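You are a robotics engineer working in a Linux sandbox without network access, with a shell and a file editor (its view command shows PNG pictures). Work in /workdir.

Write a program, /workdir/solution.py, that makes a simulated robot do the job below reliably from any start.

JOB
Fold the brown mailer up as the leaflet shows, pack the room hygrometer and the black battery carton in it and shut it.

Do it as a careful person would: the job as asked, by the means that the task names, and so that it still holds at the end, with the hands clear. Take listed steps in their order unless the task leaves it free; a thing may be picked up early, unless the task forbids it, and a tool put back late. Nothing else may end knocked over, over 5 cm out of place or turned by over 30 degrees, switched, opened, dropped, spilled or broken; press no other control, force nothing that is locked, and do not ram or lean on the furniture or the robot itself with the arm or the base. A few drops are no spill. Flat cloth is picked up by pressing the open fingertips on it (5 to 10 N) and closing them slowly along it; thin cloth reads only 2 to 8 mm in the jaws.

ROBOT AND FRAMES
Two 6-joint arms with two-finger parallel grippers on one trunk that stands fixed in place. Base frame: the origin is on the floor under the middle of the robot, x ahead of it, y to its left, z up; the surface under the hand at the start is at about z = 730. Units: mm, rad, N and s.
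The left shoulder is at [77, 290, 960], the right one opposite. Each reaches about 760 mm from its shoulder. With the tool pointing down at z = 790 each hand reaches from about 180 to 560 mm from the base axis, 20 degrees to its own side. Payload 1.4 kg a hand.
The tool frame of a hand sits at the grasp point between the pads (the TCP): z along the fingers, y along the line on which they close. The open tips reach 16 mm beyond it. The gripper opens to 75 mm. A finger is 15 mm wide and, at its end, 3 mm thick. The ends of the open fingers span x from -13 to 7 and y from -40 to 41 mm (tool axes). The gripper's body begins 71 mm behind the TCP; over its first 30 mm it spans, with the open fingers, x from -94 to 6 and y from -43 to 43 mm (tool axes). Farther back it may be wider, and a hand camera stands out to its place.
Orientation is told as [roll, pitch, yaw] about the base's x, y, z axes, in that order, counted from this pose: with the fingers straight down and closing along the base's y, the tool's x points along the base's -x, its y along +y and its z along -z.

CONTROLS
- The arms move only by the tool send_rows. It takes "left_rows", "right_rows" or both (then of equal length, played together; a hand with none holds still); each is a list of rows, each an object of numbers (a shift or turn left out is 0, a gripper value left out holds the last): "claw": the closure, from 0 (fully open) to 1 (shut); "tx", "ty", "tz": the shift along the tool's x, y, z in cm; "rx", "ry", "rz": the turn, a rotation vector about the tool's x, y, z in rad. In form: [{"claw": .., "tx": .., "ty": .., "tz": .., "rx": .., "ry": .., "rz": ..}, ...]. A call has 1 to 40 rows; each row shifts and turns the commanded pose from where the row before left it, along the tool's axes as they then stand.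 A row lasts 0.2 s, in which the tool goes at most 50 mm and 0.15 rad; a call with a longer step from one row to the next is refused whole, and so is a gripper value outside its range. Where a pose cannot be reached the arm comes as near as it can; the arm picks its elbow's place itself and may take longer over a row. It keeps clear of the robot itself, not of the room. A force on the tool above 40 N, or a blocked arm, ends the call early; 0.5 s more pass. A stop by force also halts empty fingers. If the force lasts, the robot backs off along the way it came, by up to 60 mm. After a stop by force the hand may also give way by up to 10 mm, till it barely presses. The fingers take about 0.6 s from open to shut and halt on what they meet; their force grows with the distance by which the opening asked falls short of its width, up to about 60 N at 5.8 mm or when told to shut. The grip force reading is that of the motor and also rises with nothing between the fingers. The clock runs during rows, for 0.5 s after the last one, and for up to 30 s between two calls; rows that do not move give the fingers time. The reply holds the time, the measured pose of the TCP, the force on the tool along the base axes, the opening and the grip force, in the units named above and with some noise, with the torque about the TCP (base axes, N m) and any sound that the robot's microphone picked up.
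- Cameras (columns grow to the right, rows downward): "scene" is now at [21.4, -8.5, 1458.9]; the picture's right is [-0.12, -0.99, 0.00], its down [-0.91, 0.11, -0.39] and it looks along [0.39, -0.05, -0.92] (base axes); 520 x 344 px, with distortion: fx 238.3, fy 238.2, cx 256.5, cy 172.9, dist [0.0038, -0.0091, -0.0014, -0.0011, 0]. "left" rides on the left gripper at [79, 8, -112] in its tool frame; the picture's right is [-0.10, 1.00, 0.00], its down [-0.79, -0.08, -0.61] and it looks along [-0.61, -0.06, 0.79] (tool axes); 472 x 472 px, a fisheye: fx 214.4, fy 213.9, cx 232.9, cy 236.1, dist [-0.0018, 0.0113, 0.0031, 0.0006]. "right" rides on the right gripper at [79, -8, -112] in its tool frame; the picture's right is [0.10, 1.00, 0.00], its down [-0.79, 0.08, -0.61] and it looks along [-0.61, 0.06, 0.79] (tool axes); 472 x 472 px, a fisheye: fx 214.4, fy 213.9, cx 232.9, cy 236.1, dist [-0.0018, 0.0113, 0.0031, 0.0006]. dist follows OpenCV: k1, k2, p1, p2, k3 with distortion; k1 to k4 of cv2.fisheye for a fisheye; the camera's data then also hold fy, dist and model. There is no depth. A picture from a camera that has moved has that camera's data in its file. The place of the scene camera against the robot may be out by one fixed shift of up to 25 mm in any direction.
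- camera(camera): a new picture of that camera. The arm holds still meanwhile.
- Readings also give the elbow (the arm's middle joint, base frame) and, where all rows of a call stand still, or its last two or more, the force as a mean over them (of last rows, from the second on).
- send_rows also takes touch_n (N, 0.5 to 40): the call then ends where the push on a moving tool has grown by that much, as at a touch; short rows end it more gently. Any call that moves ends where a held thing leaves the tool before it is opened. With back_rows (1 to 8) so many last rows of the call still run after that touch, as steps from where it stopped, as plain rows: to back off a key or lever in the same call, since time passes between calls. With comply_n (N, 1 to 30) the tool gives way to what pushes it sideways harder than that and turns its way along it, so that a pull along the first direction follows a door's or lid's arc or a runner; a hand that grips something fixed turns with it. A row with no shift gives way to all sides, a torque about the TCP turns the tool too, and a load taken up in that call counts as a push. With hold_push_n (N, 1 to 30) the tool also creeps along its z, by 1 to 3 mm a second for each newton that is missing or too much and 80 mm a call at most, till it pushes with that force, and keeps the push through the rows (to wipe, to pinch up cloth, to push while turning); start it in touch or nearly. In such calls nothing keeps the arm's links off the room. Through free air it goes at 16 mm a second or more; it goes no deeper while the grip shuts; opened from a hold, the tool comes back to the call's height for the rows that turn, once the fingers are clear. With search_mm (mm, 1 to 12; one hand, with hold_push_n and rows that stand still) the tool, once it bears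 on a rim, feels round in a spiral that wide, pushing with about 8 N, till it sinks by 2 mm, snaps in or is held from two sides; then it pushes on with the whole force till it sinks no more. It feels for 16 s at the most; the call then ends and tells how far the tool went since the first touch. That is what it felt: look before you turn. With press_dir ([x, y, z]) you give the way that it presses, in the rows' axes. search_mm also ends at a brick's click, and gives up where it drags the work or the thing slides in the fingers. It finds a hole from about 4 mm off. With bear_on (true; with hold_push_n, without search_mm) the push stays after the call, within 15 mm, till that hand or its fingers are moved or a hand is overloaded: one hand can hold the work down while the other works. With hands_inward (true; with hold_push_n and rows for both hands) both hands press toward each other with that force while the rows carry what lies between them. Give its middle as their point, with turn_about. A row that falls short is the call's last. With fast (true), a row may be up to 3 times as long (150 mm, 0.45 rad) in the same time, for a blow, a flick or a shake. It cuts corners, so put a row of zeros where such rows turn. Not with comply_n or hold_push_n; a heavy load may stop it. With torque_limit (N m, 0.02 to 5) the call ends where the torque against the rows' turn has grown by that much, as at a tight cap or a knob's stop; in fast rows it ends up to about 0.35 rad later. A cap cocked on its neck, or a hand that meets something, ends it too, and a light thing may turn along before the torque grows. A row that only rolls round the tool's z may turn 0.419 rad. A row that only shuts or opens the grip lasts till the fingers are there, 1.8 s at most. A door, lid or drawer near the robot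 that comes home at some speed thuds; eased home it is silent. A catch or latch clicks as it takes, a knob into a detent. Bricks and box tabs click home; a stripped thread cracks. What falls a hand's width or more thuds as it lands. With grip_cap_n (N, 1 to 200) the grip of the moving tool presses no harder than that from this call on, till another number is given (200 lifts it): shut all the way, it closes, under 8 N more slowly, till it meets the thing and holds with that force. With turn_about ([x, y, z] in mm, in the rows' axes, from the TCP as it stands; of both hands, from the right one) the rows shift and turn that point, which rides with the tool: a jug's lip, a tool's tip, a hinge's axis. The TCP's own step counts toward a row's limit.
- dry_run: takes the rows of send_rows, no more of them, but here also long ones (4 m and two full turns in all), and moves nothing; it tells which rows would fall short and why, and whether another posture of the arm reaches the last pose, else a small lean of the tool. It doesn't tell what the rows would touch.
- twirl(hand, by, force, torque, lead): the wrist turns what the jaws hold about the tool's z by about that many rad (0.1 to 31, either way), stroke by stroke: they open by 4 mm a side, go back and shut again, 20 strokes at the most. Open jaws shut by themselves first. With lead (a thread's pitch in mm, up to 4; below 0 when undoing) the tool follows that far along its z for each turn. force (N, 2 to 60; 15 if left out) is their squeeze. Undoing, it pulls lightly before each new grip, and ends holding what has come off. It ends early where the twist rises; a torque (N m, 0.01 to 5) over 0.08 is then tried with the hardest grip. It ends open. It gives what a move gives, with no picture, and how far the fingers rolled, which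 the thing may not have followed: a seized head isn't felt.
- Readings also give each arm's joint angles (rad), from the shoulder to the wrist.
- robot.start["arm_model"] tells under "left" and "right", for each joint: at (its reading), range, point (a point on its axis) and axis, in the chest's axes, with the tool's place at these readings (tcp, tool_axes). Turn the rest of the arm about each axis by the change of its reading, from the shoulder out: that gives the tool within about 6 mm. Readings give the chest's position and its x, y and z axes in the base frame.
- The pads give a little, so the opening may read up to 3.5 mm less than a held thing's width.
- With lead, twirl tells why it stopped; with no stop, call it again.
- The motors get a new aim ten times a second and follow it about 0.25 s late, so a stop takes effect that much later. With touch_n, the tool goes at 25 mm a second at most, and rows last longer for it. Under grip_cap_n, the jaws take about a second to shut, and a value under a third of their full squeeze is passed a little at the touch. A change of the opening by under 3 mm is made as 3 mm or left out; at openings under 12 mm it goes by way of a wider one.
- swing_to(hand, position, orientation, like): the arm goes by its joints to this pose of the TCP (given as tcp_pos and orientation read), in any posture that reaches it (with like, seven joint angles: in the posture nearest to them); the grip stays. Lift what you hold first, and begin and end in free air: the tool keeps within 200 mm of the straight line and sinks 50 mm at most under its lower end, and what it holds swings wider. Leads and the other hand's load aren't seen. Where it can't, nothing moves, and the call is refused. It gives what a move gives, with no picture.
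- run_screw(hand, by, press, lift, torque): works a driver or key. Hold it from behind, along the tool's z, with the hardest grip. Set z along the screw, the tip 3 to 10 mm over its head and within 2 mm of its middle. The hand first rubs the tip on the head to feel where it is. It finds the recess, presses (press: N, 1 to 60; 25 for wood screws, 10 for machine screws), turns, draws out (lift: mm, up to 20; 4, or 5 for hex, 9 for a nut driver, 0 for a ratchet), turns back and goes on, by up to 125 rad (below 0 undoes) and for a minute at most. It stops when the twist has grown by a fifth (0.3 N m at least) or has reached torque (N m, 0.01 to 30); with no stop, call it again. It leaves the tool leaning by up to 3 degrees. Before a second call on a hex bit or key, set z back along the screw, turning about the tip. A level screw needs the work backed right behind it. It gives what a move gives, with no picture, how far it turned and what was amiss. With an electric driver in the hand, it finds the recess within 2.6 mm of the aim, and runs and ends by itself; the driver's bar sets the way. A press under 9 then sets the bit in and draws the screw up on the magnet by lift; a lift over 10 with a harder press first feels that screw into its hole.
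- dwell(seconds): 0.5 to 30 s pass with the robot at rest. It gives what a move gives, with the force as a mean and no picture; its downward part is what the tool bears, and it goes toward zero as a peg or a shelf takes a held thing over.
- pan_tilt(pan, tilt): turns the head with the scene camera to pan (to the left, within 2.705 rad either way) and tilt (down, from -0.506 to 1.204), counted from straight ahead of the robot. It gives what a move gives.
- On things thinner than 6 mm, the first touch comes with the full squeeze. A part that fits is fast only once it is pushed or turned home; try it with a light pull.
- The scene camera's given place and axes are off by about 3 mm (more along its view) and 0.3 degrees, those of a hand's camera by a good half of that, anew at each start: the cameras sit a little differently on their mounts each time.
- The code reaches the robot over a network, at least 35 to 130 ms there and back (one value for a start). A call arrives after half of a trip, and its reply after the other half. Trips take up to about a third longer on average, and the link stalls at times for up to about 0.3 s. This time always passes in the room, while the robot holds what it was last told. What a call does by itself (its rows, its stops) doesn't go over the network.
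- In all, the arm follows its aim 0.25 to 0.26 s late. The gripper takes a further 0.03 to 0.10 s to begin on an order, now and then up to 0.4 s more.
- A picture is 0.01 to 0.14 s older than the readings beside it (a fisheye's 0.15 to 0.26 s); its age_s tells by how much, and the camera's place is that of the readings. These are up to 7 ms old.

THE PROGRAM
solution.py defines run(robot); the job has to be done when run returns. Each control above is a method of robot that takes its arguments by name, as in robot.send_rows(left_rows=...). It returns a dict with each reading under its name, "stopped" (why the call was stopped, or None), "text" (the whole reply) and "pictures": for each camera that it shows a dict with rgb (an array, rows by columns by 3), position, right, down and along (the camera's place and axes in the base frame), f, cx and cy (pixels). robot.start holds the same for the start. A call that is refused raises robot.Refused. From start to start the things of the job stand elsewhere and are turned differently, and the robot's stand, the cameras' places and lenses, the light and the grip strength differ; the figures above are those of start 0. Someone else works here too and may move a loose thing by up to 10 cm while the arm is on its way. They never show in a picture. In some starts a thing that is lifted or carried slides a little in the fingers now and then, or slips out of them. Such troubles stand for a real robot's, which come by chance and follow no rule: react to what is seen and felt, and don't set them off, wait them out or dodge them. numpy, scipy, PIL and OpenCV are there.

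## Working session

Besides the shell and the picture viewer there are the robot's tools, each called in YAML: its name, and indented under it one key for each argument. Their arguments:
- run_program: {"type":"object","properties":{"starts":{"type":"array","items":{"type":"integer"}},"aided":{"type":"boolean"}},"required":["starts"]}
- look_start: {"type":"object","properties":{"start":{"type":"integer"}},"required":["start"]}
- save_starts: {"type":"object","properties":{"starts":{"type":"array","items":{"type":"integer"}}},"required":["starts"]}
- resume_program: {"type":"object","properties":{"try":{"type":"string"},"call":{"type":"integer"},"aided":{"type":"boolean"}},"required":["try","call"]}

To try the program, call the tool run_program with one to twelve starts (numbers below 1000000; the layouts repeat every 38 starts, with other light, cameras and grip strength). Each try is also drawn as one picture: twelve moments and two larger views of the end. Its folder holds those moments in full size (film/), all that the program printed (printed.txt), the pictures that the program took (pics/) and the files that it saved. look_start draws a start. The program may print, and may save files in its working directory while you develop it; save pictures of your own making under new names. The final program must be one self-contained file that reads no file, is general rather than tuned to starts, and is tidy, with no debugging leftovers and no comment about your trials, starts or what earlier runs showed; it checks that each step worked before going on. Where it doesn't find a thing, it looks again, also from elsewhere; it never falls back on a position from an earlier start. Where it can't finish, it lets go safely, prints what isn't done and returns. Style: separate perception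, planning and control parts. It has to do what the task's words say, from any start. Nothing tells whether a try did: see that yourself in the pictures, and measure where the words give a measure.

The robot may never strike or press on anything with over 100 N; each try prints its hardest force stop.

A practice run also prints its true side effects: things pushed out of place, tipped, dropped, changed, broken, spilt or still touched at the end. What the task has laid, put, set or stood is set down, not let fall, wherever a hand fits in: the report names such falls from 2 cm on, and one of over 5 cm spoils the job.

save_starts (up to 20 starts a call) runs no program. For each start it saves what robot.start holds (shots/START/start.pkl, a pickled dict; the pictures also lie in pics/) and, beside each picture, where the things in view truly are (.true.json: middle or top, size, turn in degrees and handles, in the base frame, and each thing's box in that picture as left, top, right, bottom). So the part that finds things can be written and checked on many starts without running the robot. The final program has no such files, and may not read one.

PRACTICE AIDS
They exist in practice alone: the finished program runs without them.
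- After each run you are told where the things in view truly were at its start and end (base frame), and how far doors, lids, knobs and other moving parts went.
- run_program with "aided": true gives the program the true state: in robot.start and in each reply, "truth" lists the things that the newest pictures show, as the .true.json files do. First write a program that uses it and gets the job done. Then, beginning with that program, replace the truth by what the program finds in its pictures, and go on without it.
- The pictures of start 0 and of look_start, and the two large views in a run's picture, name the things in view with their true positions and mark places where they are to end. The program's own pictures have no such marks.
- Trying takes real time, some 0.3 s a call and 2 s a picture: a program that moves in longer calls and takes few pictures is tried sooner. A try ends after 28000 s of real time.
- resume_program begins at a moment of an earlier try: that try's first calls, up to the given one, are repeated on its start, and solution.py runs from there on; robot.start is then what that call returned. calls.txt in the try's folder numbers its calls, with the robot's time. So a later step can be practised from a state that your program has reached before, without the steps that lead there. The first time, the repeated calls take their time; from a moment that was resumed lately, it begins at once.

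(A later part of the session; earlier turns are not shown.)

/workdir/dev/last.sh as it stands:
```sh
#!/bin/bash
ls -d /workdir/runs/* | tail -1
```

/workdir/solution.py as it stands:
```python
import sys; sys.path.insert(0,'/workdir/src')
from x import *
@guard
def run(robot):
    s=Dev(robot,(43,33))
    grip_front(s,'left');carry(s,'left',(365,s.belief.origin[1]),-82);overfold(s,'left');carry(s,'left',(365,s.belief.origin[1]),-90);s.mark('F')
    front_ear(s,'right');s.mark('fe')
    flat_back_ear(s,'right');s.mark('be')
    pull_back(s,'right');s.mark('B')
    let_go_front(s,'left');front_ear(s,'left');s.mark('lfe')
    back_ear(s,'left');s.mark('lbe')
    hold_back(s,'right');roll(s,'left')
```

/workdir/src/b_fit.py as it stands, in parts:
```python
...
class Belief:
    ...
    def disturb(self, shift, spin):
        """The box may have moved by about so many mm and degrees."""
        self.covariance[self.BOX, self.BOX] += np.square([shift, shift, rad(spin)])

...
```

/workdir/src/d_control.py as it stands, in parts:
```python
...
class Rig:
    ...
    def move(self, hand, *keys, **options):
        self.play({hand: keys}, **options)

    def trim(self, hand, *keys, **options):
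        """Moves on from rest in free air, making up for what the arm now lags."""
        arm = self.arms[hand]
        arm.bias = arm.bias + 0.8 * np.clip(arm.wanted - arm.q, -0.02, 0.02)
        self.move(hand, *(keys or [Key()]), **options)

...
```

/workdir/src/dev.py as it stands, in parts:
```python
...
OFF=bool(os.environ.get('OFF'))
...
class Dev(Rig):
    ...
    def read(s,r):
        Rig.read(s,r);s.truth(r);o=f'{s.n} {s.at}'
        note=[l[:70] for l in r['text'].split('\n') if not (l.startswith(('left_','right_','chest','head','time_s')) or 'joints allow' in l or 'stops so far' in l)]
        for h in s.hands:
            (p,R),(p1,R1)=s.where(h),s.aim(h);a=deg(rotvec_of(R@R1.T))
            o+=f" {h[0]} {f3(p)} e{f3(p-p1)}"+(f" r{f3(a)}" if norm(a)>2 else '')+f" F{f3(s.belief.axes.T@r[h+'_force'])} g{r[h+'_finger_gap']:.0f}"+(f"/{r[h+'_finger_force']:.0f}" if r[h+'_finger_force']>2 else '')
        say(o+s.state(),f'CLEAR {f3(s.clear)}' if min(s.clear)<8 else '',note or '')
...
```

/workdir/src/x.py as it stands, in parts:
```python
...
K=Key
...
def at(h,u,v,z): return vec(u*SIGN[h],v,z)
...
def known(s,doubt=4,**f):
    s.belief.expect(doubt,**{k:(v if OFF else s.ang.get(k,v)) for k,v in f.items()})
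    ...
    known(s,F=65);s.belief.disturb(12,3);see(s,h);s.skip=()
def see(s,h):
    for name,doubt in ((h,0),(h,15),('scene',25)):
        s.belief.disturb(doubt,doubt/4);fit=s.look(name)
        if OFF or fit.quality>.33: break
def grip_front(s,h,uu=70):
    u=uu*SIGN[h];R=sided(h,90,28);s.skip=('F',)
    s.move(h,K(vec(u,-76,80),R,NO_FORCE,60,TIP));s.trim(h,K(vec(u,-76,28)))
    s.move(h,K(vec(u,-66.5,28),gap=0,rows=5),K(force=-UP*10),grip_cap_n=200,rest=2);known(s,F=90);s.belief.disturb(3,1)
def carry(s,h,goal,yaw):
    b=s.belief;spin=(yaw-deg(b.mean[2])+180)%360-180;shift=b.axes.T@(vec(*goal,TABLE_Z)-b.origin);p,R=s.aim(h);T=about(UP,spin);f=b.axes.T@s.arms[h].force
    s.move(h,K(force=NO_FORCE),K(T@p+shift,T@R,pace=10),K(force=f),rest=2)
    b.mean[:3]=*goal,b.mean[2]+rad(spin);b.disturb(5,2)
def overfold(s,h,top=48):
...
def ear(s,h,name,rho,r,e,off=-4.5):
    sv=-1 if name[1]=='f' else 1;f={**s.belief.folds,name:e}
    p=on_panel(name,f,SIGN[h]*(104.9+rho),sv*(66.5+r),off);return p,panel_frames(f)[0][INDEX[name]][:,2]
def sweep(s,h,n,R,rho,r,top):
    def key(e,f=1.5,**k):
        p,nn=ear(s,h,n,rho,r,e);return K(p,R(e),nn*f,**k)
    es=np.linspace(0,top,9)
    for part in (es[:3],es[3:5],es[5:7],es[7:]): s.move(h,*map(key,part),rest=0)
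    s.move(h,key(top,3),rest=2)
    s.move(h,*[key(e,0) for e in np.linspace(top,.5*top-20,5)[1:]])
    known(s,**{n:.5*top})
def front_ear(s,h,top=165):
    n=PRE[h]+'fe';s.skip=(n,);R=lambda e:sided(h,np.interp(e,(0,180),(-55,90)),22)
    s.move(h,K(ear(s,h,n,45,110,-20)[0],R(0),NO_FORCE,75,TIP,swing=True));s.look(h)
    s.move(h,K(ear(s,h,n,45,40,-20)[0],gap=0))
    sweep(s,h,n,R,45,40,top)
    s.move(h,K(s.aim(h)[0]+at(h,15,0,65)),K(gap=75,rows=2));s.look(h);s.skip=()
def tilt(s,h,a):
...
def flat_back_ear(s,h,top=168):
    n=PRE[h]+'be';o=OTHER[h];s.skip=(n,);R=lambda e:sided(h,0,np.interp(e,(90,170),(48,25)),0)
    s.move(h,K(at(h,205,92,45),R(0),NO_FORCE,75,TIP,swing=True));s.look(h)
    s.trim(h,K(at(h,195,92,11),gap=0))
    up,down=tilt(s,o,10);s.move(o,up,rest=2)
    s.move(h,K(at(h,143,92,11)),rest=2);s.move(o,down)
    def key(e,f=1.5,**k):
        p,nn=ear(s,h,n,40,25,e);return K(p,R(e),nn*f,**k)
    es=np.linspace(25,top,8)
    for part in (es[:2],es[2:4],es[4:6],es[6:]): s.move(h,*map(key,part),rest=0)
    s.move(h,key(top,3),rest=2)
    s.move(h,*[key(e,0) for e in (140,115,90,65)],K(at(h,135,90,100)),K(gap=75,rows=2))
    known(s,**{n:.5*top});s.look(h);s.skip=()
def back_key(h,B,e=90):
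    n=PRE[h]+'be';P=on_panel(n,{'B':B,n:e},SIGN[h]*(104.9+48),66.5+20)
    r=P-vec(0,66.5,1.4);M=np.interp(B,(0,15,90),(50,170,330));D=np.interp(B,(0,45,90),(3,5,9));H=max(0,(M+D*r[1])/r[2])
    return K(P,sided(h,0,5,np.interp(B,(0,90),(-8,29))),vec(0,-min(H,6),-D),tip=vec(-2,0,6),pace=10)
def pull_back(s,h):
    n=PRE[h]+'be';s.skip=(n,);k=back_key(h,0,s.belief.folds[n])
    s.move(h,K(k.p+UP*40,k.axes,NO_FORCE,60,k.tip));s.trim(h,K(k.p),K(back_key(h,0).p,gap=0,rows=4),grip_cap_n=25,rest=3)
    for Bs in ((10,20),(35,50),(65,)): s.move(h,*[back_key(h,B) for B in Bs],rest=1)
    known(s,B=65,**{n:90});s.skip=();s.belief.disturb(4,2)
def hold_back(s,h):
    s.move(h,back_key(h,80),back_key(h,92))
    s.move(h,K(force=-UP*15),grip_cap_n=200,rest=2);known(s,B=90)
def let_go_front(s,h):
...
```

resume_program:
  try: "043_start24"
  call: 33
  aided: true

```text
start 24: the program ran to its end; ended at 170 s after 62 calls; force stops 0; side effects: pk box right back ear is still touched; picture: runs/044_start24/film.png
truly, at the start (base frame, mm): brown mailer middle [359.0, 28.0, 731.0], turned -87.0 degrees; room hygrometer middle [452.0, 359.0, 740.0], turned 58.0 degrees; brown mailer inside top [363.0, 28.0, 733.0], turned -87.0 degrees; black battery carton middle [382.0, -278.0, 738.0], turned 76.0 degrees; brown mailer left wall top middle [348.0, 202.0, 731.0], turned to 0.0 degrees (shut 90.0, open 0.0); brown mailer left outer wall middle [351.0, 167.0, 731.0], turned to 0.0 degrees (shut 90.0, open 0.0); brown mailer left inner wall middle [346.0, 236.0, 731.0], turned to 0.0 degrees (shut 90.0, open 0.0); brown mailer left front ear middle [254.0, 156.0, 731.0], turned to -0.0 degrees (shut 90.0, open 0.0); brown mailer left back ear middle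 [447.0, 168.0, 731.0], turned to 0.0 degrees (shut 90.0, open 0.0); brown mailer right front ear middle [270.0, -113.0, 731.0], turned to -0.0 degrees (shut 90.0, open 0.0); brown mailer right wall top middle [369.0, -147.0, 731.0], turned to 0.0 degrees (shut 90.0, open 0.0); brown mailer right outer wall middle [367.0, -112.0, 731.0], turned to 0.0 degrees (shut 90.0, open 0.0); brown mailer right inner wall middle [371.0, -181.0, 731.0], turned to 0.0 degrees (shut 90.0, open 0.0); brown mailer right back ear middle [463.0, -101.0, 731.0], turned to 0.0 degrees (shut 90.0, open 0.0); brown mailer front wall middle [261.0, 22.0, 731.0], turned to 0.0 degrees (shut 90.0, open 0.0); brown mailer back wall middle [457.0, 34.0, 731.0], turned to -0.0 degrees (shut 90.0, open 0.0)
truly, at the end (base frame, mm): brown mailer middle [345.0, 35.0, 732.0], turned -91.0 degrees; room hygrometer middle [452.0, 359.0, 740.0], turned 58.0 degrees; brown mailer inside top [349.0, 35.0, 733.0], turned -91.0 degrees; black battery carton middle [382.0, -278.0, 738.0], turned 76.0 degrees; brown mailer right back ear middle [416.0, -72.0, 774.0], turned to 87.9 degrees (shut 90.0, open 0.0); brown mailer right outer wall middle [343.0, -105.0, 732.0], turned to 0.2 degrees (shut 90.0, open 0.0); brown mailer left wall top middle [347.0, 210.0, 732.0], turned to 0.0 degrees (shut 90.0, open 0.0); brown mailer left inner wall middle [347.0, 244.0, 732.0], turned to 0.0 degrees (shut 90.0, open 0.0); brown mailer right wall top middle [342.0, -140.0, 732.0], turned to -0.0 degrees (shut 90.0, open 0.0); brown mailer left outer wall middle [346.0, 175.0, 732.0], turned to -0.0 degrees (shut 90.0, open 0.0); brown mailer right front ear middle [286.0, -68.0, 773.0], turned to 92.6 degrees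 (shut 90.0, open 0.0); brown mailer left back ear middle [437.0, 169.0, 749.0], turned to -1.5 degrees (shut 90.0, open 0.0); brown mailer left front ear middle [289.0, 144.0, 773.0], turned to 84.8 degrees (shut 90.0, open 0.0); brown mailer right inner wall middle [342.0, -174.0, 732.0], turned to -0.0 degrees (shut 90.0, open 0.0); brown mailer back wall middle [436.0, 34.0, 751.0], turned to 37.3 degrees (shut 90.0, open 0.0); brown mailer right lid wing middle [513.0, -88.0, 810.0], turned to 0.0 degrees (shut 90.0, open 0.0)
truly, parts that move: brown mailer left wall top turns from 90 (shut) to 0 (open) degrees: 0 at the start, 0 to 0 on the way, 0 at the end; brown mailer left outer wall turns from 90 (shut) to 0 (open) degrees: 0 at the start, 0 to 0.6 on the way, -0 at the end; brown mailer left inner wall turns from 90 (shut) to 0 (open) degrees: 0 at the start, 0 to 0 on the way, 0 at the end; brown mailer left front ear turns from 90 (shut) to 0 (open) degrees: -0 at the start, -2.7 to 161.3 on the way, 84.8 at the end; brown mailer left back ear turns from 90 (shut) to 0 (open) degrees: 0 at the start, -1.6 to 1.1 on the way, -1.5 at the end; brown mailer right front ear turns from 90 (shut) to 0 (open) degrees: -0 at the start, -2.6 to 172 on the way, 92.6 at the end; brown mailer right wall top turns from 90 (shut) to 0 (open) degrees: 0 at the start, 0 to 0 on the way, -0 at the end; brown mailer right outer wall turns from 90 (shut) to 0 (open) degrees: 0 at the start, 0 to 0.3 on the way, 0.2 at the end
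```

```bash
cd /workdir; cat $(sh dev/last.sh)/log.txt | cut -c1-150
```

```text
34 grip_fron:57 l -71,-77,81 e-1,-1,1 F2,3,0 g60 box2,-1,2,y0   
35 grip_fron:57 l -70,-79,26 e0,-3,-2 F1,0,2 g60 box2,-1,2,y0   
36 grip_fron:58 l -69,-63,24 e1,3,-4 F1,0,10 g3/7 box4,3,2,y0 F=88 lo=0 lw=1  
37 carry:61 l -64,-93,20 e-4,0,-8 F-1,0,7 g3/6 box-1,-19,2,y6 F=89  
top 48
38 overfold:66 l -72,-52,15 e-2,-6,-4 F-1,-4,10 g3/7 box-1,-1,1,y-2 F=137 lfe=-3 rfe=-3  
39 overfold:66 l -82,-74,16 e-12,-7,-12 r-1,2,-1 F1,2,2 g3/6 box-10,-9,2,y-1 F=91 lfe=-1 rfe=-1  
40 carry:61 l -89,-58,16 e-11,-2,-12 r0,2,0 F0,0,8 g3/6 box-9,-1,2,y-7 F=89  
== mark 40 F
41 front_ear:80 r 148,-93,107 e3,-3,-3 F1,0,2 g75 box-9,-2,2,y1   
42 LOOK r q0.59 c2 n116 tip 163,-90,107 box4,0,2,y1  F~89(89)
43 front_ear:81 r 148,-92,38 e2,-5,-4 F1,1,2 g0/44 box4,0,2,y1   
44 sweep:74 r 139,-38,42 e-2,2,1 F2,-2,1 g0/44 box2,3,2,y3 rfe=44  
45 sweep:74 r 113,-23,42 e-2,0,1 F4,-3,2 g0/44 box1,3,2,y3 F=88 rfe=85  
46 sweep:74 r 83,-30,41 e-1,-3,-0 F1,0,-1 g0/44 box2,2,2,y2 rfe=129  
47 sweep:74 r 66,-56,40 e3,-5,-2 F-1,3,-1 g0/44 box3,0,2,y1 rfe=171 CLEAR 87,-2,96 
48 sweep:75 r 65,-59,38 e2,-8,-3 F1,4,1 g0/44 box3,-1,2,y1 rfe=172 CLEAR 75,4,95 
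49 sweep:76 r 130,-32,39 e0,-3,-2 F-1,2,-0 g0/44 box3,-1,2,y0 F=89 rfe=93 CLEAR 69,4,91 
50 front_ear:83 r 143,-29,109 e-1,0,2 F0,-1,-2 g75 box3,-1,2,y0   
51 LOOK r q0.56 c3 n124 tip 140,-27,109 box-0,0,2,y0  rfe~93(93)
== mark 51 fe
52 flat_back:89 r 211,91,41 e4,0,-3 F0,-3,2 g75 box-0,0,2,y0   
53 LOOK r q0.57 c4 n122 tip 211,94,42 box0,2,2,y0 
54 flat_back:90 r 193,88,10 e-2,-4,-1 F0,0,1 g0/42 box0,2,2,y0   
55 flat_back:91 l -75,-66,29 e-9,-4,-7 r-1,2,0 F0,2,-2 g3/6 box-5,1,16,y1,t4 F=87 lo=1  
56 flat_back:92 r 145,90,7 e2,-2,-4 F2,4,-2 g0/42 box-10,3,14,y3,t4 B=1 rbe=3  
57 flat_back:92 l -75,-69,14 e-14,-7,-14 r-1,3,1 F-2,-2,3 g3/7 box-8,2,2,y3 B=0 F=90 rbe=17  
58 flat_back:96 r 136,90,26 e0,-2,-1 F1,3,-2 g0/42 box-9,2,2,y3 rbe=36  
59 flat_back:96 r 109,86,40 e-2,-6,-1 F1,4,-2 g0/41 box-9,2,2,y3 rbe=68  
60 flat_back:96 r 74,88,40 e-10,-4,4 r1,2,2 F2,-3,2 g0/42 box-9,2,1,y3 rbe=114  
61 flat_back:96 r 59,89,17 e-8,-3,3 r0,2,1 F1,-4,1 g0/42 box-9,2,1,y3 rbe=152  
62 flat_back:97 r 64,85,11 e-3,-6,-3 F1,0,2 g0/42 box-9,2,1,y3 rbe=156  
63 flat_back:98 r 131,88,100 e-4,-2,0 F-1,1,-2 g75 box-8,1,2,y3 rbe=83  
64 LOOK r q0.49 c24 n135 tip 139,83,101 box-5,0,2,y2  rbe~83(83)
== mark 64 be
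65 pull_back:106 r 106,84,92 e-5,-2,3 F1,-4,-0 g59 box-5,0,2,y2   
66 pull_back:106 r 105,86,51 e0,0,2 F2,-4,0 g19 box-5,0,2,y2   
67 pull_back:107 r 111,52,42 e6,-17,-12 r-4,-1,-1 F-2,6,2 g2/29 box-0,-6,1,y-2 B=5 F=92 lo=0 rbe=86  
68 pull_back:107 r 112,34,39 e7,-8,-8 r-2,-1,-1 F0,5,3 g2/29 box1,-11,1,y-3 B=19  
69 pull_back:107 r 112,29,37 e7,-2,-3 F-1,4,8 g2/29 box1,-11,1,y-3 B=27 rbe=85  
== mark 69 B
70 let_go_fr:113 l -56,-68,101 e2,4,3 F-1,0,-2 g75 box1,-12,1,y-3 F=73  
71 LOOK l q0.63 c6 n100 tip -54,-58,101 box-0,-1,1,y-0  F~72(73) B~27(27) rbe~85(85)
72 front_ear:80 l -146,-119,101 e-1,-1,1 F0,3,-1 g75 box-0,-1,1,y-0 rbe=86  
73 LOOK l q0.57 c3 n93 tip -145,-117,102 box1,-2,1,y-1 
74 front_ear:81 l -147,-98,34 e-1,-1,-0 F1,-2,2 g0/42 box1,-2,1,y-1   
75 sweep:74 l -140,-49,48 e1,3,1 F-1,-4,-0 g0/42 box1,-1,2,y-1 F=77 lfe=46  
76 sweep:74 l -114,-37,53 e1,-1,1 F0,-4,1 g0/43 box1,-2,1,y-1 F=74 lfe=84  
77 sweep:74 l -83,-44,52 e0,-4,0 F0,3,-0 g0/42 box2,-3,1,y0 F=71 lfe=122  
78 sweep:74 l -66,-70,43 e-3,-7,-2 r-2,0,1 F1,4,-1 g0/42 box2,-4,1,y0 F=61 lfe=155  
79 sweep:75 l -67,-77,40 e-5,-14,-5 r-3,1,-0 F-1,1,1 g0/42 box2,-4,1,y0 F=58 lfe=161  
80 sweep:76 l -130,-42,51 e0,0,0 F0,3,-2 g0/42 box2,-4,1,y0 lfe=85  
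81 front_ear:83 l -144,-41,118 e0,0,3 F0,-2,-1 g75 box2,-4,1,y0   
82 LOOK l q0.52 c7 n109 tip -145,-36,117 box3,-2,1,y-0  F~72(58) lfe~88(85)
== mark 82 lfe
83 back_ear:116 l -207,82,59 e-2,0,-2 F2,-3,0 g75 box3,-2,1,y-0   
84 LOOK l q0.49 c6 n100 tip -209,82,54 box3,-1,1,y-0 
85 back_ear:117 l -142,99,16 e4,-4,17 r-2,-2,0 F0,-5,6 g0/44 box4,-1,1,y-1 B=22 lbe=-2 rbe=87  
86 sweep:74 l -136,79,44 e7,-5,5 r-2,-2,-0 F0,3,-1 g0/43 box5,-2,2,y-0   
87 sweep:74 l -112,71,56 e5,-4,1 F0,3,-1 g0/43 box5,-2,2,y-0   
88 sweep:74 l -82,74,53 e4,-3,1 F0,2,-2 g0/43 box5,-3,1,y-0 rbe=86  
89 sweep:74 l -63,84,32 e1,-2,-2 F-2,-3,1 g0/43 box5,-3,2,y-0   
90 sweep:75 l -63,89,32 e1,2,-1 F-1,-2,1 g0/43 box5,-3,1,y-0   
91 sweep:76 l -133,79,48 e-1,1,-1 F1,-4,1 g0/43 box5,-3,1,y-0   
92 back_ear:119 l -175,22,69 e0,-3,-1 F0,1,-2 g75 box5,-3,1,y-0   
93 LOOK l q0.45 c6 n86 tip -172,24,70 box5,-3,1,y-0  lbe~-2(-2)
== mark 93 lbe
94 hold_back:110 r 111,32,30 e6,14,11 r4,-2,-1 F3,-3,22 g2/29 box5,-3,2,y-0 B=37 rbe=88  
95 hold_back:111 r 111,30,29 e6,12,9 r3,-2,-1 F3,-4,26 g2/29 box5,-3,2,y-0  CLEAR -6,218,74 ['right hand out of reach, approached as far as the arm ca
EXC Trouble('a pose was out of reach') ['run:12', 'hold_back:111', 'move:157', 'play:78', 'play:143']
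```

```bash
cd /workdir; python3 - <<'E'
s=open('src/x.py').read()
s=s.replace("def grip_front(","""def shut(s,h,cap=200):
    for k in range(4):
        if OFF or s.gap(h)<4.5 and s.reply[h+'_finger_force']>.6*min(cap,55): return
        s.move(h,*([K(gap=9,rows=2)] if s.gap(h)<4.5 else []),K(gap=0,rows=1),rest=3,grip_cap_n=cap)
def grip_front(""")
s=s.replace("K(vec(u,-66.5,28),gap=0,rows=5),K(force=-UP*10),grip_cap_n=200,rest=2);","K(vec(u,-66.5,28),gap=0,rows=5),K(force=-UP*8),grip_cap_n=200,rest=2);shut(s,h);")
s=s.replace("s.trim(h,K(k.p),K(back_key(h,0).p,gap=0,rows=4),grip_cap_n=25,rest=3)","s.trim(h,K(k.p),K(back_key(h,0).p,gap=10,rows=4));shut(s,h,25)")
s=s.replace("    s.move(h,K(force=-UP*15),grip_cap_n=200,rest=2);known(s,B=90)","    s.move(h,K(force=-UP*15),grip_cap_n=200,rest=2);known(s,B=90)")
s=s.replace("    def key(e,f=1.5,**k):\n        p,nn=ear(s,h,n,rho,r,e)","    def key(e,f=1,**k):\n        p,nn=ear(s,h,n,rho,r,e)")
s=s.replace("    for part in (es[:3],es[3:5],es[5:7],es[7:]): s.move(h,*map(key,part),rest=0)\n    s.move(h,key(top,3),rest=2)\n","    s.move(h,*map(key,es),rest=2)\n")
s=s.replace("def front_ear(s,h,top=165)","def front_ear(s,h,top=150)").replace("ear(s,h,n,45,40,-20)[0],gap=0","ear(s,h,n,45,22,-20)[0],gap=0").replace("sweep(s,h,n,R,45,40,top)","sweep(s,h,n,R,45,22,top)")
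s=s.replace("K(s.aim(h)[0]+at(h,15,0,65))","K(s.aim(h)[0]+at(h,15,0,80))")
s=s.replace("    for part in (es[:2],es[2:4],es[4:6],es[6:]): s.move(h,*map(key,part),rest=0)\n    s.move(h,key(top,3),rest=2)\n","    s.move(h,*map(key,es),key(top,3),rest=2)\n")
s=s.replace("def see(s,h):\n","def see(s,h):\n")
s=s.replace("b.mean[:3]=*goal,b.mean[2]+rad(spin);b.disturb(5,2)","b.mean[:3]=*goal,b.mean[2]+rad(spin);b.disturb(6,3)")
open('src/x.py','w').write(s)
E
sed -i 's/(365,s.belief.origin\[1\]),-90/(372,s.belief.origin[1]),-90/' solution.py
OFF=1 python3 -c "import solution,dev;solution.run(None)" | grep -v fin
```

```text
top 48
```

resume_program:
  try: "043_start24"
  call: 33
  aided: true

```text
start 24: the program ran to its end; ended at 187 s after 61 calls; force stops 0; side effects: pk box right back ear is still touched; pk box left front ear is still touched; picture: runs/045_start24/film.png
truly, at the start (base frame, mm): brown mailer middle [359.0, 28.0, 731.0], turned -87.0 degrees; room hygrometer middle [452.0, 359.0, 740.0], turned 58.0 degrees; brown mailer inside top [363.0, 28.0, 733.0], turned -87.0 degrees; black battery carton middle [382.0, -278.0, 738.0], turned 76.0 degrees; brown mailer left wall top middle [348.0, 202.0, 731.0], turned to 0.0 degrees (shut 90.0, open 0.0); brown mailer left outer wall middle [351.0, 167.0, 731.0], turned to 0.0 degrees (shut 90.0, open 0.0); brown mailer left inner wall middle [346.0, 236.0, 731.0], turned to 0.0 degrees (shut 90.0, open 0.0); brown mailer left front ear middle [254.0, 156.0, 731.0], turned to -0.0 degrees (shut 90.0, open 0.0); brown mailer left back ear middle [447.0, 168.0, 731.0], turned to 0.0 degrees (shut 90.0, open 0.0); brown mailer right front ear middle [270.0, -113.0, 731.0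], turned to -0.0 degrees (shut 90.0, open 0.0); brown mailer right wall top middle [369.0, -147.0, 731.0], turned to 0.0 degrees (shut 90.0, open 0.0); brown mailer right outer wall middle [367.0, -112.0, 731.0], turned to 0.0 degrees (shut 90.0, open 0.0); brown mailer right inner wall middle [371.0, -181.0, 731.0], turned to 0.0 degrees (shut 90.0, open 0.0); brown mailer right back ear middle [463.0, -101.0, 731.0], turned to 0.0 degrees (shut 90.0, open 0.0); brown mailer front wall middle [261.0, 22.0, 731.0], turned to 0.0 degrees (shut 90.0, open 0.0); brown mailer back wall middle [457.0, 34.0, 731.0], turned to -0.0 degrees (shut 90.0, open 0.0)
truly, at the end (base frame, mm): brown mailer middle [361.0, 33.0, 732.0], turned -93.0 degrees; room hygrometer middle [452.0, 359.0, 740.0], turned 58.0 degrees; brown mailer inside top [365.0, 32.0, 733.0], turned -93.0 degrees; black battery carton middle [382.0, -278.0, 738.0], turned 76.0 degrees; brown mailer right back ear middle [435.0, -79.0, 772.0], turned to 86.3 degrees (shut 90.0, open 0.0); brown mailer left front ear middle [313.0, 153.0, 770.0], turned to 64.2 degrees (shut 90.0, open 0.0); brown mailer left outer wall middle [369.0, 172.0, 732.0], turned to -0.0 degrees (shut 90.0, open 0.0); brown mailer left wall top middle [371.0, 207.0, 732.0], turned to 0.3 degrees (shut 90.0, open 0.0); brown mailer right outer wall middle [353.0, -107.0, 732.0], turned to 0.2 degrees (shut 90.0, open 0.0); brown mailer right wall top middle [351.0, -142.0, 732.0], turned to -0.0 degrees (shut 90.0, open 0.0); brown mailer left inner wall middle [373.0, 241.0, 732.0], turned to 0.5 degrees (shut 90.0, open 0.0); brown mailer right front ear middle [302.0, -75.0, 772.0], turned to 79.5 degrees (shut 90.0, open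 0.0); brown mailer front wall middle [281.0, 37.0, 760.0], turned to 64.1 degrees (shut 90.0, open 0.0); brown mailer back wall middle [456.0, 27.0, 746.0], turned to 27.2 degrees (shut 90.0, open 0.0); brown mailer right lid wing middle [536.0, -98.0, 791.0], turned to 0.5 degrees (shut 90.0, open 0.0); brown mailer left back ear middle [463.0, 162.0, 745.0], turned to -1.5 degrees (shut 90.0, open 0.0)
truly, parts that move: brown mailer left wall top turns from 90 (shut) to 0 (open) degrees: 0 at the start, 0 to 3.8 on the way, 0.3 at the end; brown mailer left outer wall turns from 90 (shut) to 0 (open) degrees: 0 at the start, -0.2 to 2.1 on the way, -0 at the end; brown mailer left inner wall turns from 90 (shut) to 0 (open) degrees: 0 at the start, 0 to 2.5 on the way, 0.5 at the end; brown mailer left front ear turns from 90 (shut) to 0 (open) degrees: -0 at the start, -2.9 to 148.2 on the way, 64.2 at the end; brown mailer left back ear turns from 90 (shut) to 0 (open) degrees: 0 at the start, -3 to 1.6 on the way, -1.5 at the end; brown mailer right front ear turns from 90 (shut) to 0 (open) degrees: -0 at the start, -2.8 to 151.7 on the way, 79.5 at the end; brown mailer right wall top turns from 90 (shut) to 0 (open) degrees: 0 at the start, 0 to 0 on the way, -0 at the end; brown mailer right outer wall turns from 90 (shut) to 0 (open) degrees: 0 at the start, 0 to 0.5 on the way, 0.2 at the end
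```

```bash
cd /workdir; cat $(sh dev/last.sh)/log.txt | cut -c1-150
```

```text
34 grip_fron:61 l -71,-75,81 e-1,1,1 F1,2,-0 g60 box2,-1,2,y0   
35 grip_fron:61 l -70,-79,25 e0,-3,-3 F0,0,1 g60 box2,-1,2,y0   
36 grip_fron:62 l -69,-66,26 e1,1,-2 F1,1,8 g3/8 box4,1,2,y0 F=89 lo=0 lw=1  
37 shut:58 l -79,-73,14 e-9,-6,-14 r-1,2,-1 F2,1,5 g2/58 box-1,-8,2,y-1 F=90  
38 carry:65 l -72,-103,14 e-12,-9,-14 r-1,2,-1 F0,0,2 g2/58 box-4,-27,2,y7   
top 48
39 overfold:70 l -76,-50,14 e-6,-3,-5 F-2,-5,8 g2/58 box0,7,1,y1 F=137 lfe=-3 rfe=-3  
40 overfold:70 l -83,-78,16 e-13,-11,-12 r-2,3,-1 F1,2,-0 g2/58 box-8,-12,2,y-1 F=91 lfe=-1 lo=1 rfe=-1  
41 carry:65 l -89,-54,15 e-11,-5,-13 r0,3,0 F1,0,2 g2/58 box-3,0,2,y-8 F=90  
== mark 41 F
42 front_ear:83 r 148,-88,108 e2,-2,-4 F1,0,2 g75 box-3,-7,2,y-0 F=91  
43 LOOK r q0.58 c1 n116 tip 156,-78,108 box4,1,2,y1  F~91(91)
44 front_ear:84 r 148,-91,20 e2,-5,-3 F2,1,1 g0/44 box4,1,2,y1   
45 sweep:78 r 69,-40,22 e1,0,-1 F-1,3,-0 g0/44 box3,1,2,y1 rfe=152  
46 sweep:79 r 135,-35,21 e0,-3,-2 F-2,3,-2 g0/45 box3,-0,2,y1 rfe=80  
47 front_ear:86 r 148,-31,105 e-1,1,2 F-1,-1,-2 g75 box3,-0,2,y1   
48 LOOK r q0.56 c2 n122 tip 145,-30,105 box1,0,2,y1  rfe~78(80)
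== mark 48 fe
49 flat_back:92 r 208,92,43 e2,1,-2 F-1,-3,2 g75 box1,0,2,y1   
50 LOOK r q0.58 c3 n128 tip 210,92,44 box2,1,2,y0 
51 flat_back:93 r 194,88,10 e-1,-4,-1 F1,0,1 g0/40 box2,1,2,y0   
52 flat_back:94 l -83,-66,27 e-13,-8,-8 r-1,4,1 F1,1,0 g2/58 box-7,3,24,y1,t8 lbe=2 li=2 lo=2 lt=4  
53 flat_back:95 r 141,87,8 e-2,-5,-3 F0,4,-2 g0/41 box-6,3,25,y1,t8   
54 flat_back:95 l -75,-66,15 e-11,-8,-13 r-1,2,0 F-1,-3,2 g2/58 box-0,2,2,y0 li=1 lo=1 lt=1 rbe=29  
55 flat_back:99 r 66,83,8 e-1,-8,-6 F0,-1,2 g0/40 box-0,2,2,y1 rbe=168  
56 flat_back:100 r 132,90,102 e-3,1,2 F0,3,-1 g75 box-0,2,2,y1 lbe=1 rbe=88  
57 LOOK r q0.57 c3 n133 tip 130,88,101 box-0,1,2,y1  rbe~88(88)
== mark 57 be
58 pull_back:108 r 102,85,90 e-4,-2,1 F4,-5,1 g60 box-0,1,2,y1   
59 pull_back:108 r 105,86,50 e0,0,0 F2,-4,0 g10 box-0,1,2,y1 rbe=87  
60 shut:58 r 105,88,51 e0,2,1 F3,-5,1 g2/25 box-0,1,2,y1 rbe=85  
61 pull_back:109 r 108,69,53 e3,0,-0 F-1,7,4 g2/25 box3,-6,2,y-1 B=8 F=92  
62 pull_back:109 r 107,54,55 e2,11,7 r2,0,-0 F1,6,9 g2/25 box3,-7,2,y-1 B=22  
63 pull_back:109 r 107,47,54 e2,15,14 r3,0,-0 F1,3,13 g2/25 box3,-7,2,y-1 B=30  
== mark 63 B
64 let_go_fr:115 l -62,-66,101 e3,3,3 F0,0,-1 g75 box2,-5,2,y-2 F=73 lo=0  
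65 LOOK l q0.63 c3 n95 tip -61,-62,103 box0,1,2,y0  F~73(73) B~30(30) rbe~85(85)
66 front_ear:83 l -146,-119,102 e0,-2,2 F0,1,0 g75 box0,1,2,y0   
67 LOOK l q0.57 c2 n107 tip -143,-118,102 box2,0,2,y-0 
68 front_ear:84 l -146,-95,16 e0,-4,-0 F0,-2,2 g0/39 box2,0,1,y-0 lfe=4  
69 sweep:78 l -71,-51,29 e-3,-4,-1 F-1,4,-2 g0/40 box1,0,1,y-0 F=66 lfe=148  
70 sweep:79 l -135,-43,32 e-1,-3,-1 F1,1,-1 g0/39 box1,0,2,y-0 lfe=78  
71 front_ear:86 l -149,-40,115 e0,0,3 F0,0,-1 g75 box1,0,2,y-0   
72 LOOK l q0.55 c5 n112 tip -149,-39,113 box1,1,2,y-0  F~71(66) lfe~78(78)
== mark 72 lfe
73 back_ear:118 l -208,85,60 e-3,0,-1 F1,-4,1 g75 box1,1,2,y-0   
74 LOOK l q0.49 c6 n104 tip -210,81,54 box2,1,2,y-0 
75 back_ear:119 l -164,101,17 e-17,-3,15 r-2,0,2 F-6,-6,8 g0/44 box2,3,2,y-2 B=28 lbe=-3 rbe=86  
76 sweep:78 l -65,84,33 e-1,0,-1 F-1,-3,2 g0/45 box3,2,2,y-1 lbe=-2  
77 sweep:79 l -132,76,48 e-1,0,-1 F1,-3,1 g0/45 box3,2,2,y-1   
78 back_ear:121 l -176,20,67 e-1,-5,-2 F0,4,-1 g75 box3,2,2,y-1   
79 LOOK l q0.58 c7 n94 tip -174,17,69 box3,2,2,y-1  lbe~-4(-2)
== mark 79 lbe
80 hold_back:112 r 104,50,47 e-1,32,27 r8,-1,-2 F5,-3,25 g3/28 box3,2,2,y-1 B=31 rbe=87  
81 hold_back:113 r 106,48,40 e1,30,20 r7,-1,-2 F5,-2,28 g2/58 box2,1,2,y-1 B=28 rbe=86 CLEAR 0,225,73 
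82 roll:128 l -278,-7,49 e-2,-1,-1 F2,-2,2 g75 box2,1,2,y-1   
83 LOOK l q0.51 c3 n87 tip -277,-10,47 box2,1,2,y-1  B~28(28)
84 roll:129 l -262,-13,10 e3,-5,-1 F1,-1,-0 g0/41 box2,1,2,y-1   
85 roll:130 r 111,56,50 e3,38,30 r9,-1,-3 F4,0,14 g2/58 box-1,8,2,y-5 rbe=78  
86 roll:131 l -213,-10,12 e2,-2,1 F-1,1,-2 g0/40 box-1,8,2,y-5 li=0 lt=0  
87 roll:131 r 105,51,41 e0,33,22 r7,0,-2 F5,-2,26 g2/58 box-0,4,2,y-2 B=27 rbe=86  
== mark 87 under
88 roll:138 l -173,-12,90 e7,-4,6 F-1,2,-1 g11 box-0,3,2,y-2   
89 roll:138 l -88,-15,105 e4,-7,-2 F-2,0,1 g64 box-0,3,2,y-2   
90 roll:138 l -67,-8,68 e-3,0,-9 r1,3,0 F0,1,3 g69 box1,2,2,y-1 F=78 lfe=80  
91 roll:138 l -70,-7,52 e-6,1,-3 F0,0,-1 g54 box1,2,2,y-1 F=70 lfe=77  
92 roll:138 l -75,-4,40 e0,4,3 F-1,0,-2 g37 box1,2,2,y-1 F=66 lfe=81  
93 roll:138 l -92,-6,27 e2,2,2 F-2,-2,2 g17 box1,2,2,y-1 F=64 lfe=74  
== mark 93 rolled
94 roll:140 l -108,-23,12 e-3,-15,-10 r-3,1,-1 F1,0,1 g0/44 box-0,2,2,y-1 lfe=64  
```

```bash
cd /workdir; ls; wc -l src/*.py solution.py dev/*; cat solution.py
```

```text
dev
pics
runs
shots
solution.py
src
start0
view
    160 src/a_geometry.py
    377 src/b_fit.py
    191 src/d_control.py
    114 src/dev.py
    140 src/x.py
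     12 solution.py
      0 dev/__pycache__
     34 dev/cam.py
      5 dev/coll.npy
     11 dev/coll.py
      0 dev/err28.pkl
     10 dev/err29.pkl
     38 dev/fitc.py
     10 dev/fitk.py
     33 dev/h0.py
     80 dev/h1.py
    122 dev/h2.py
    138 dev/h3.py
     56 dev/kin.py
     23 dev/kin0.py
      2 dev/last.sh
     17 dev/mont.py
      4 dev/off.sh
   3396 dev/probe.pkl
     31 dev/st3.py
     69 dev/steps.py
     26 dev/t1.py
     10 dev/t10.py
     18 dev/t11.py
     16 dev/t12.py
     17 dev/t13.py
     21 dev/t14.py
      8 dev/t1g.py
     50 dev/t2.py
     15 dev/t20.py
     14 dev/t3.py
      9 dev/t4.py
     15 dev/t5.py
     45 dev/t6.py
     21 dev/t7.py
     15 dev/t8.py
      9 dev/t9.py
    141 dev/vis.py
   5523 total
import sys; sys.path.insert(0,'/workdir/src')
from x import *
@guard
def run(robot):
    s=Dev(robot,(43,33))
    grip_front(s,'left');carry(s,'left',(365,s.belief.origin[1]),-82);overfold(s,'left');carry(s,'left',(372,s.belief.origin[1]),-90);s.mark('F')
    front_ear(s,'right');s.mark('fe')
    flat_back_ear(s,'right');s.mark('be')
    pull_back(s,'right');s.mark('B')
    let_go_front(s,'left');front_ear(s,'left');s.mark('lfe')
    back_ear(s,'left');s.mark('lbe')
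    hold_back(s,'right');roll(s,'left')wc: dev/__pycache__: Is a directory
```

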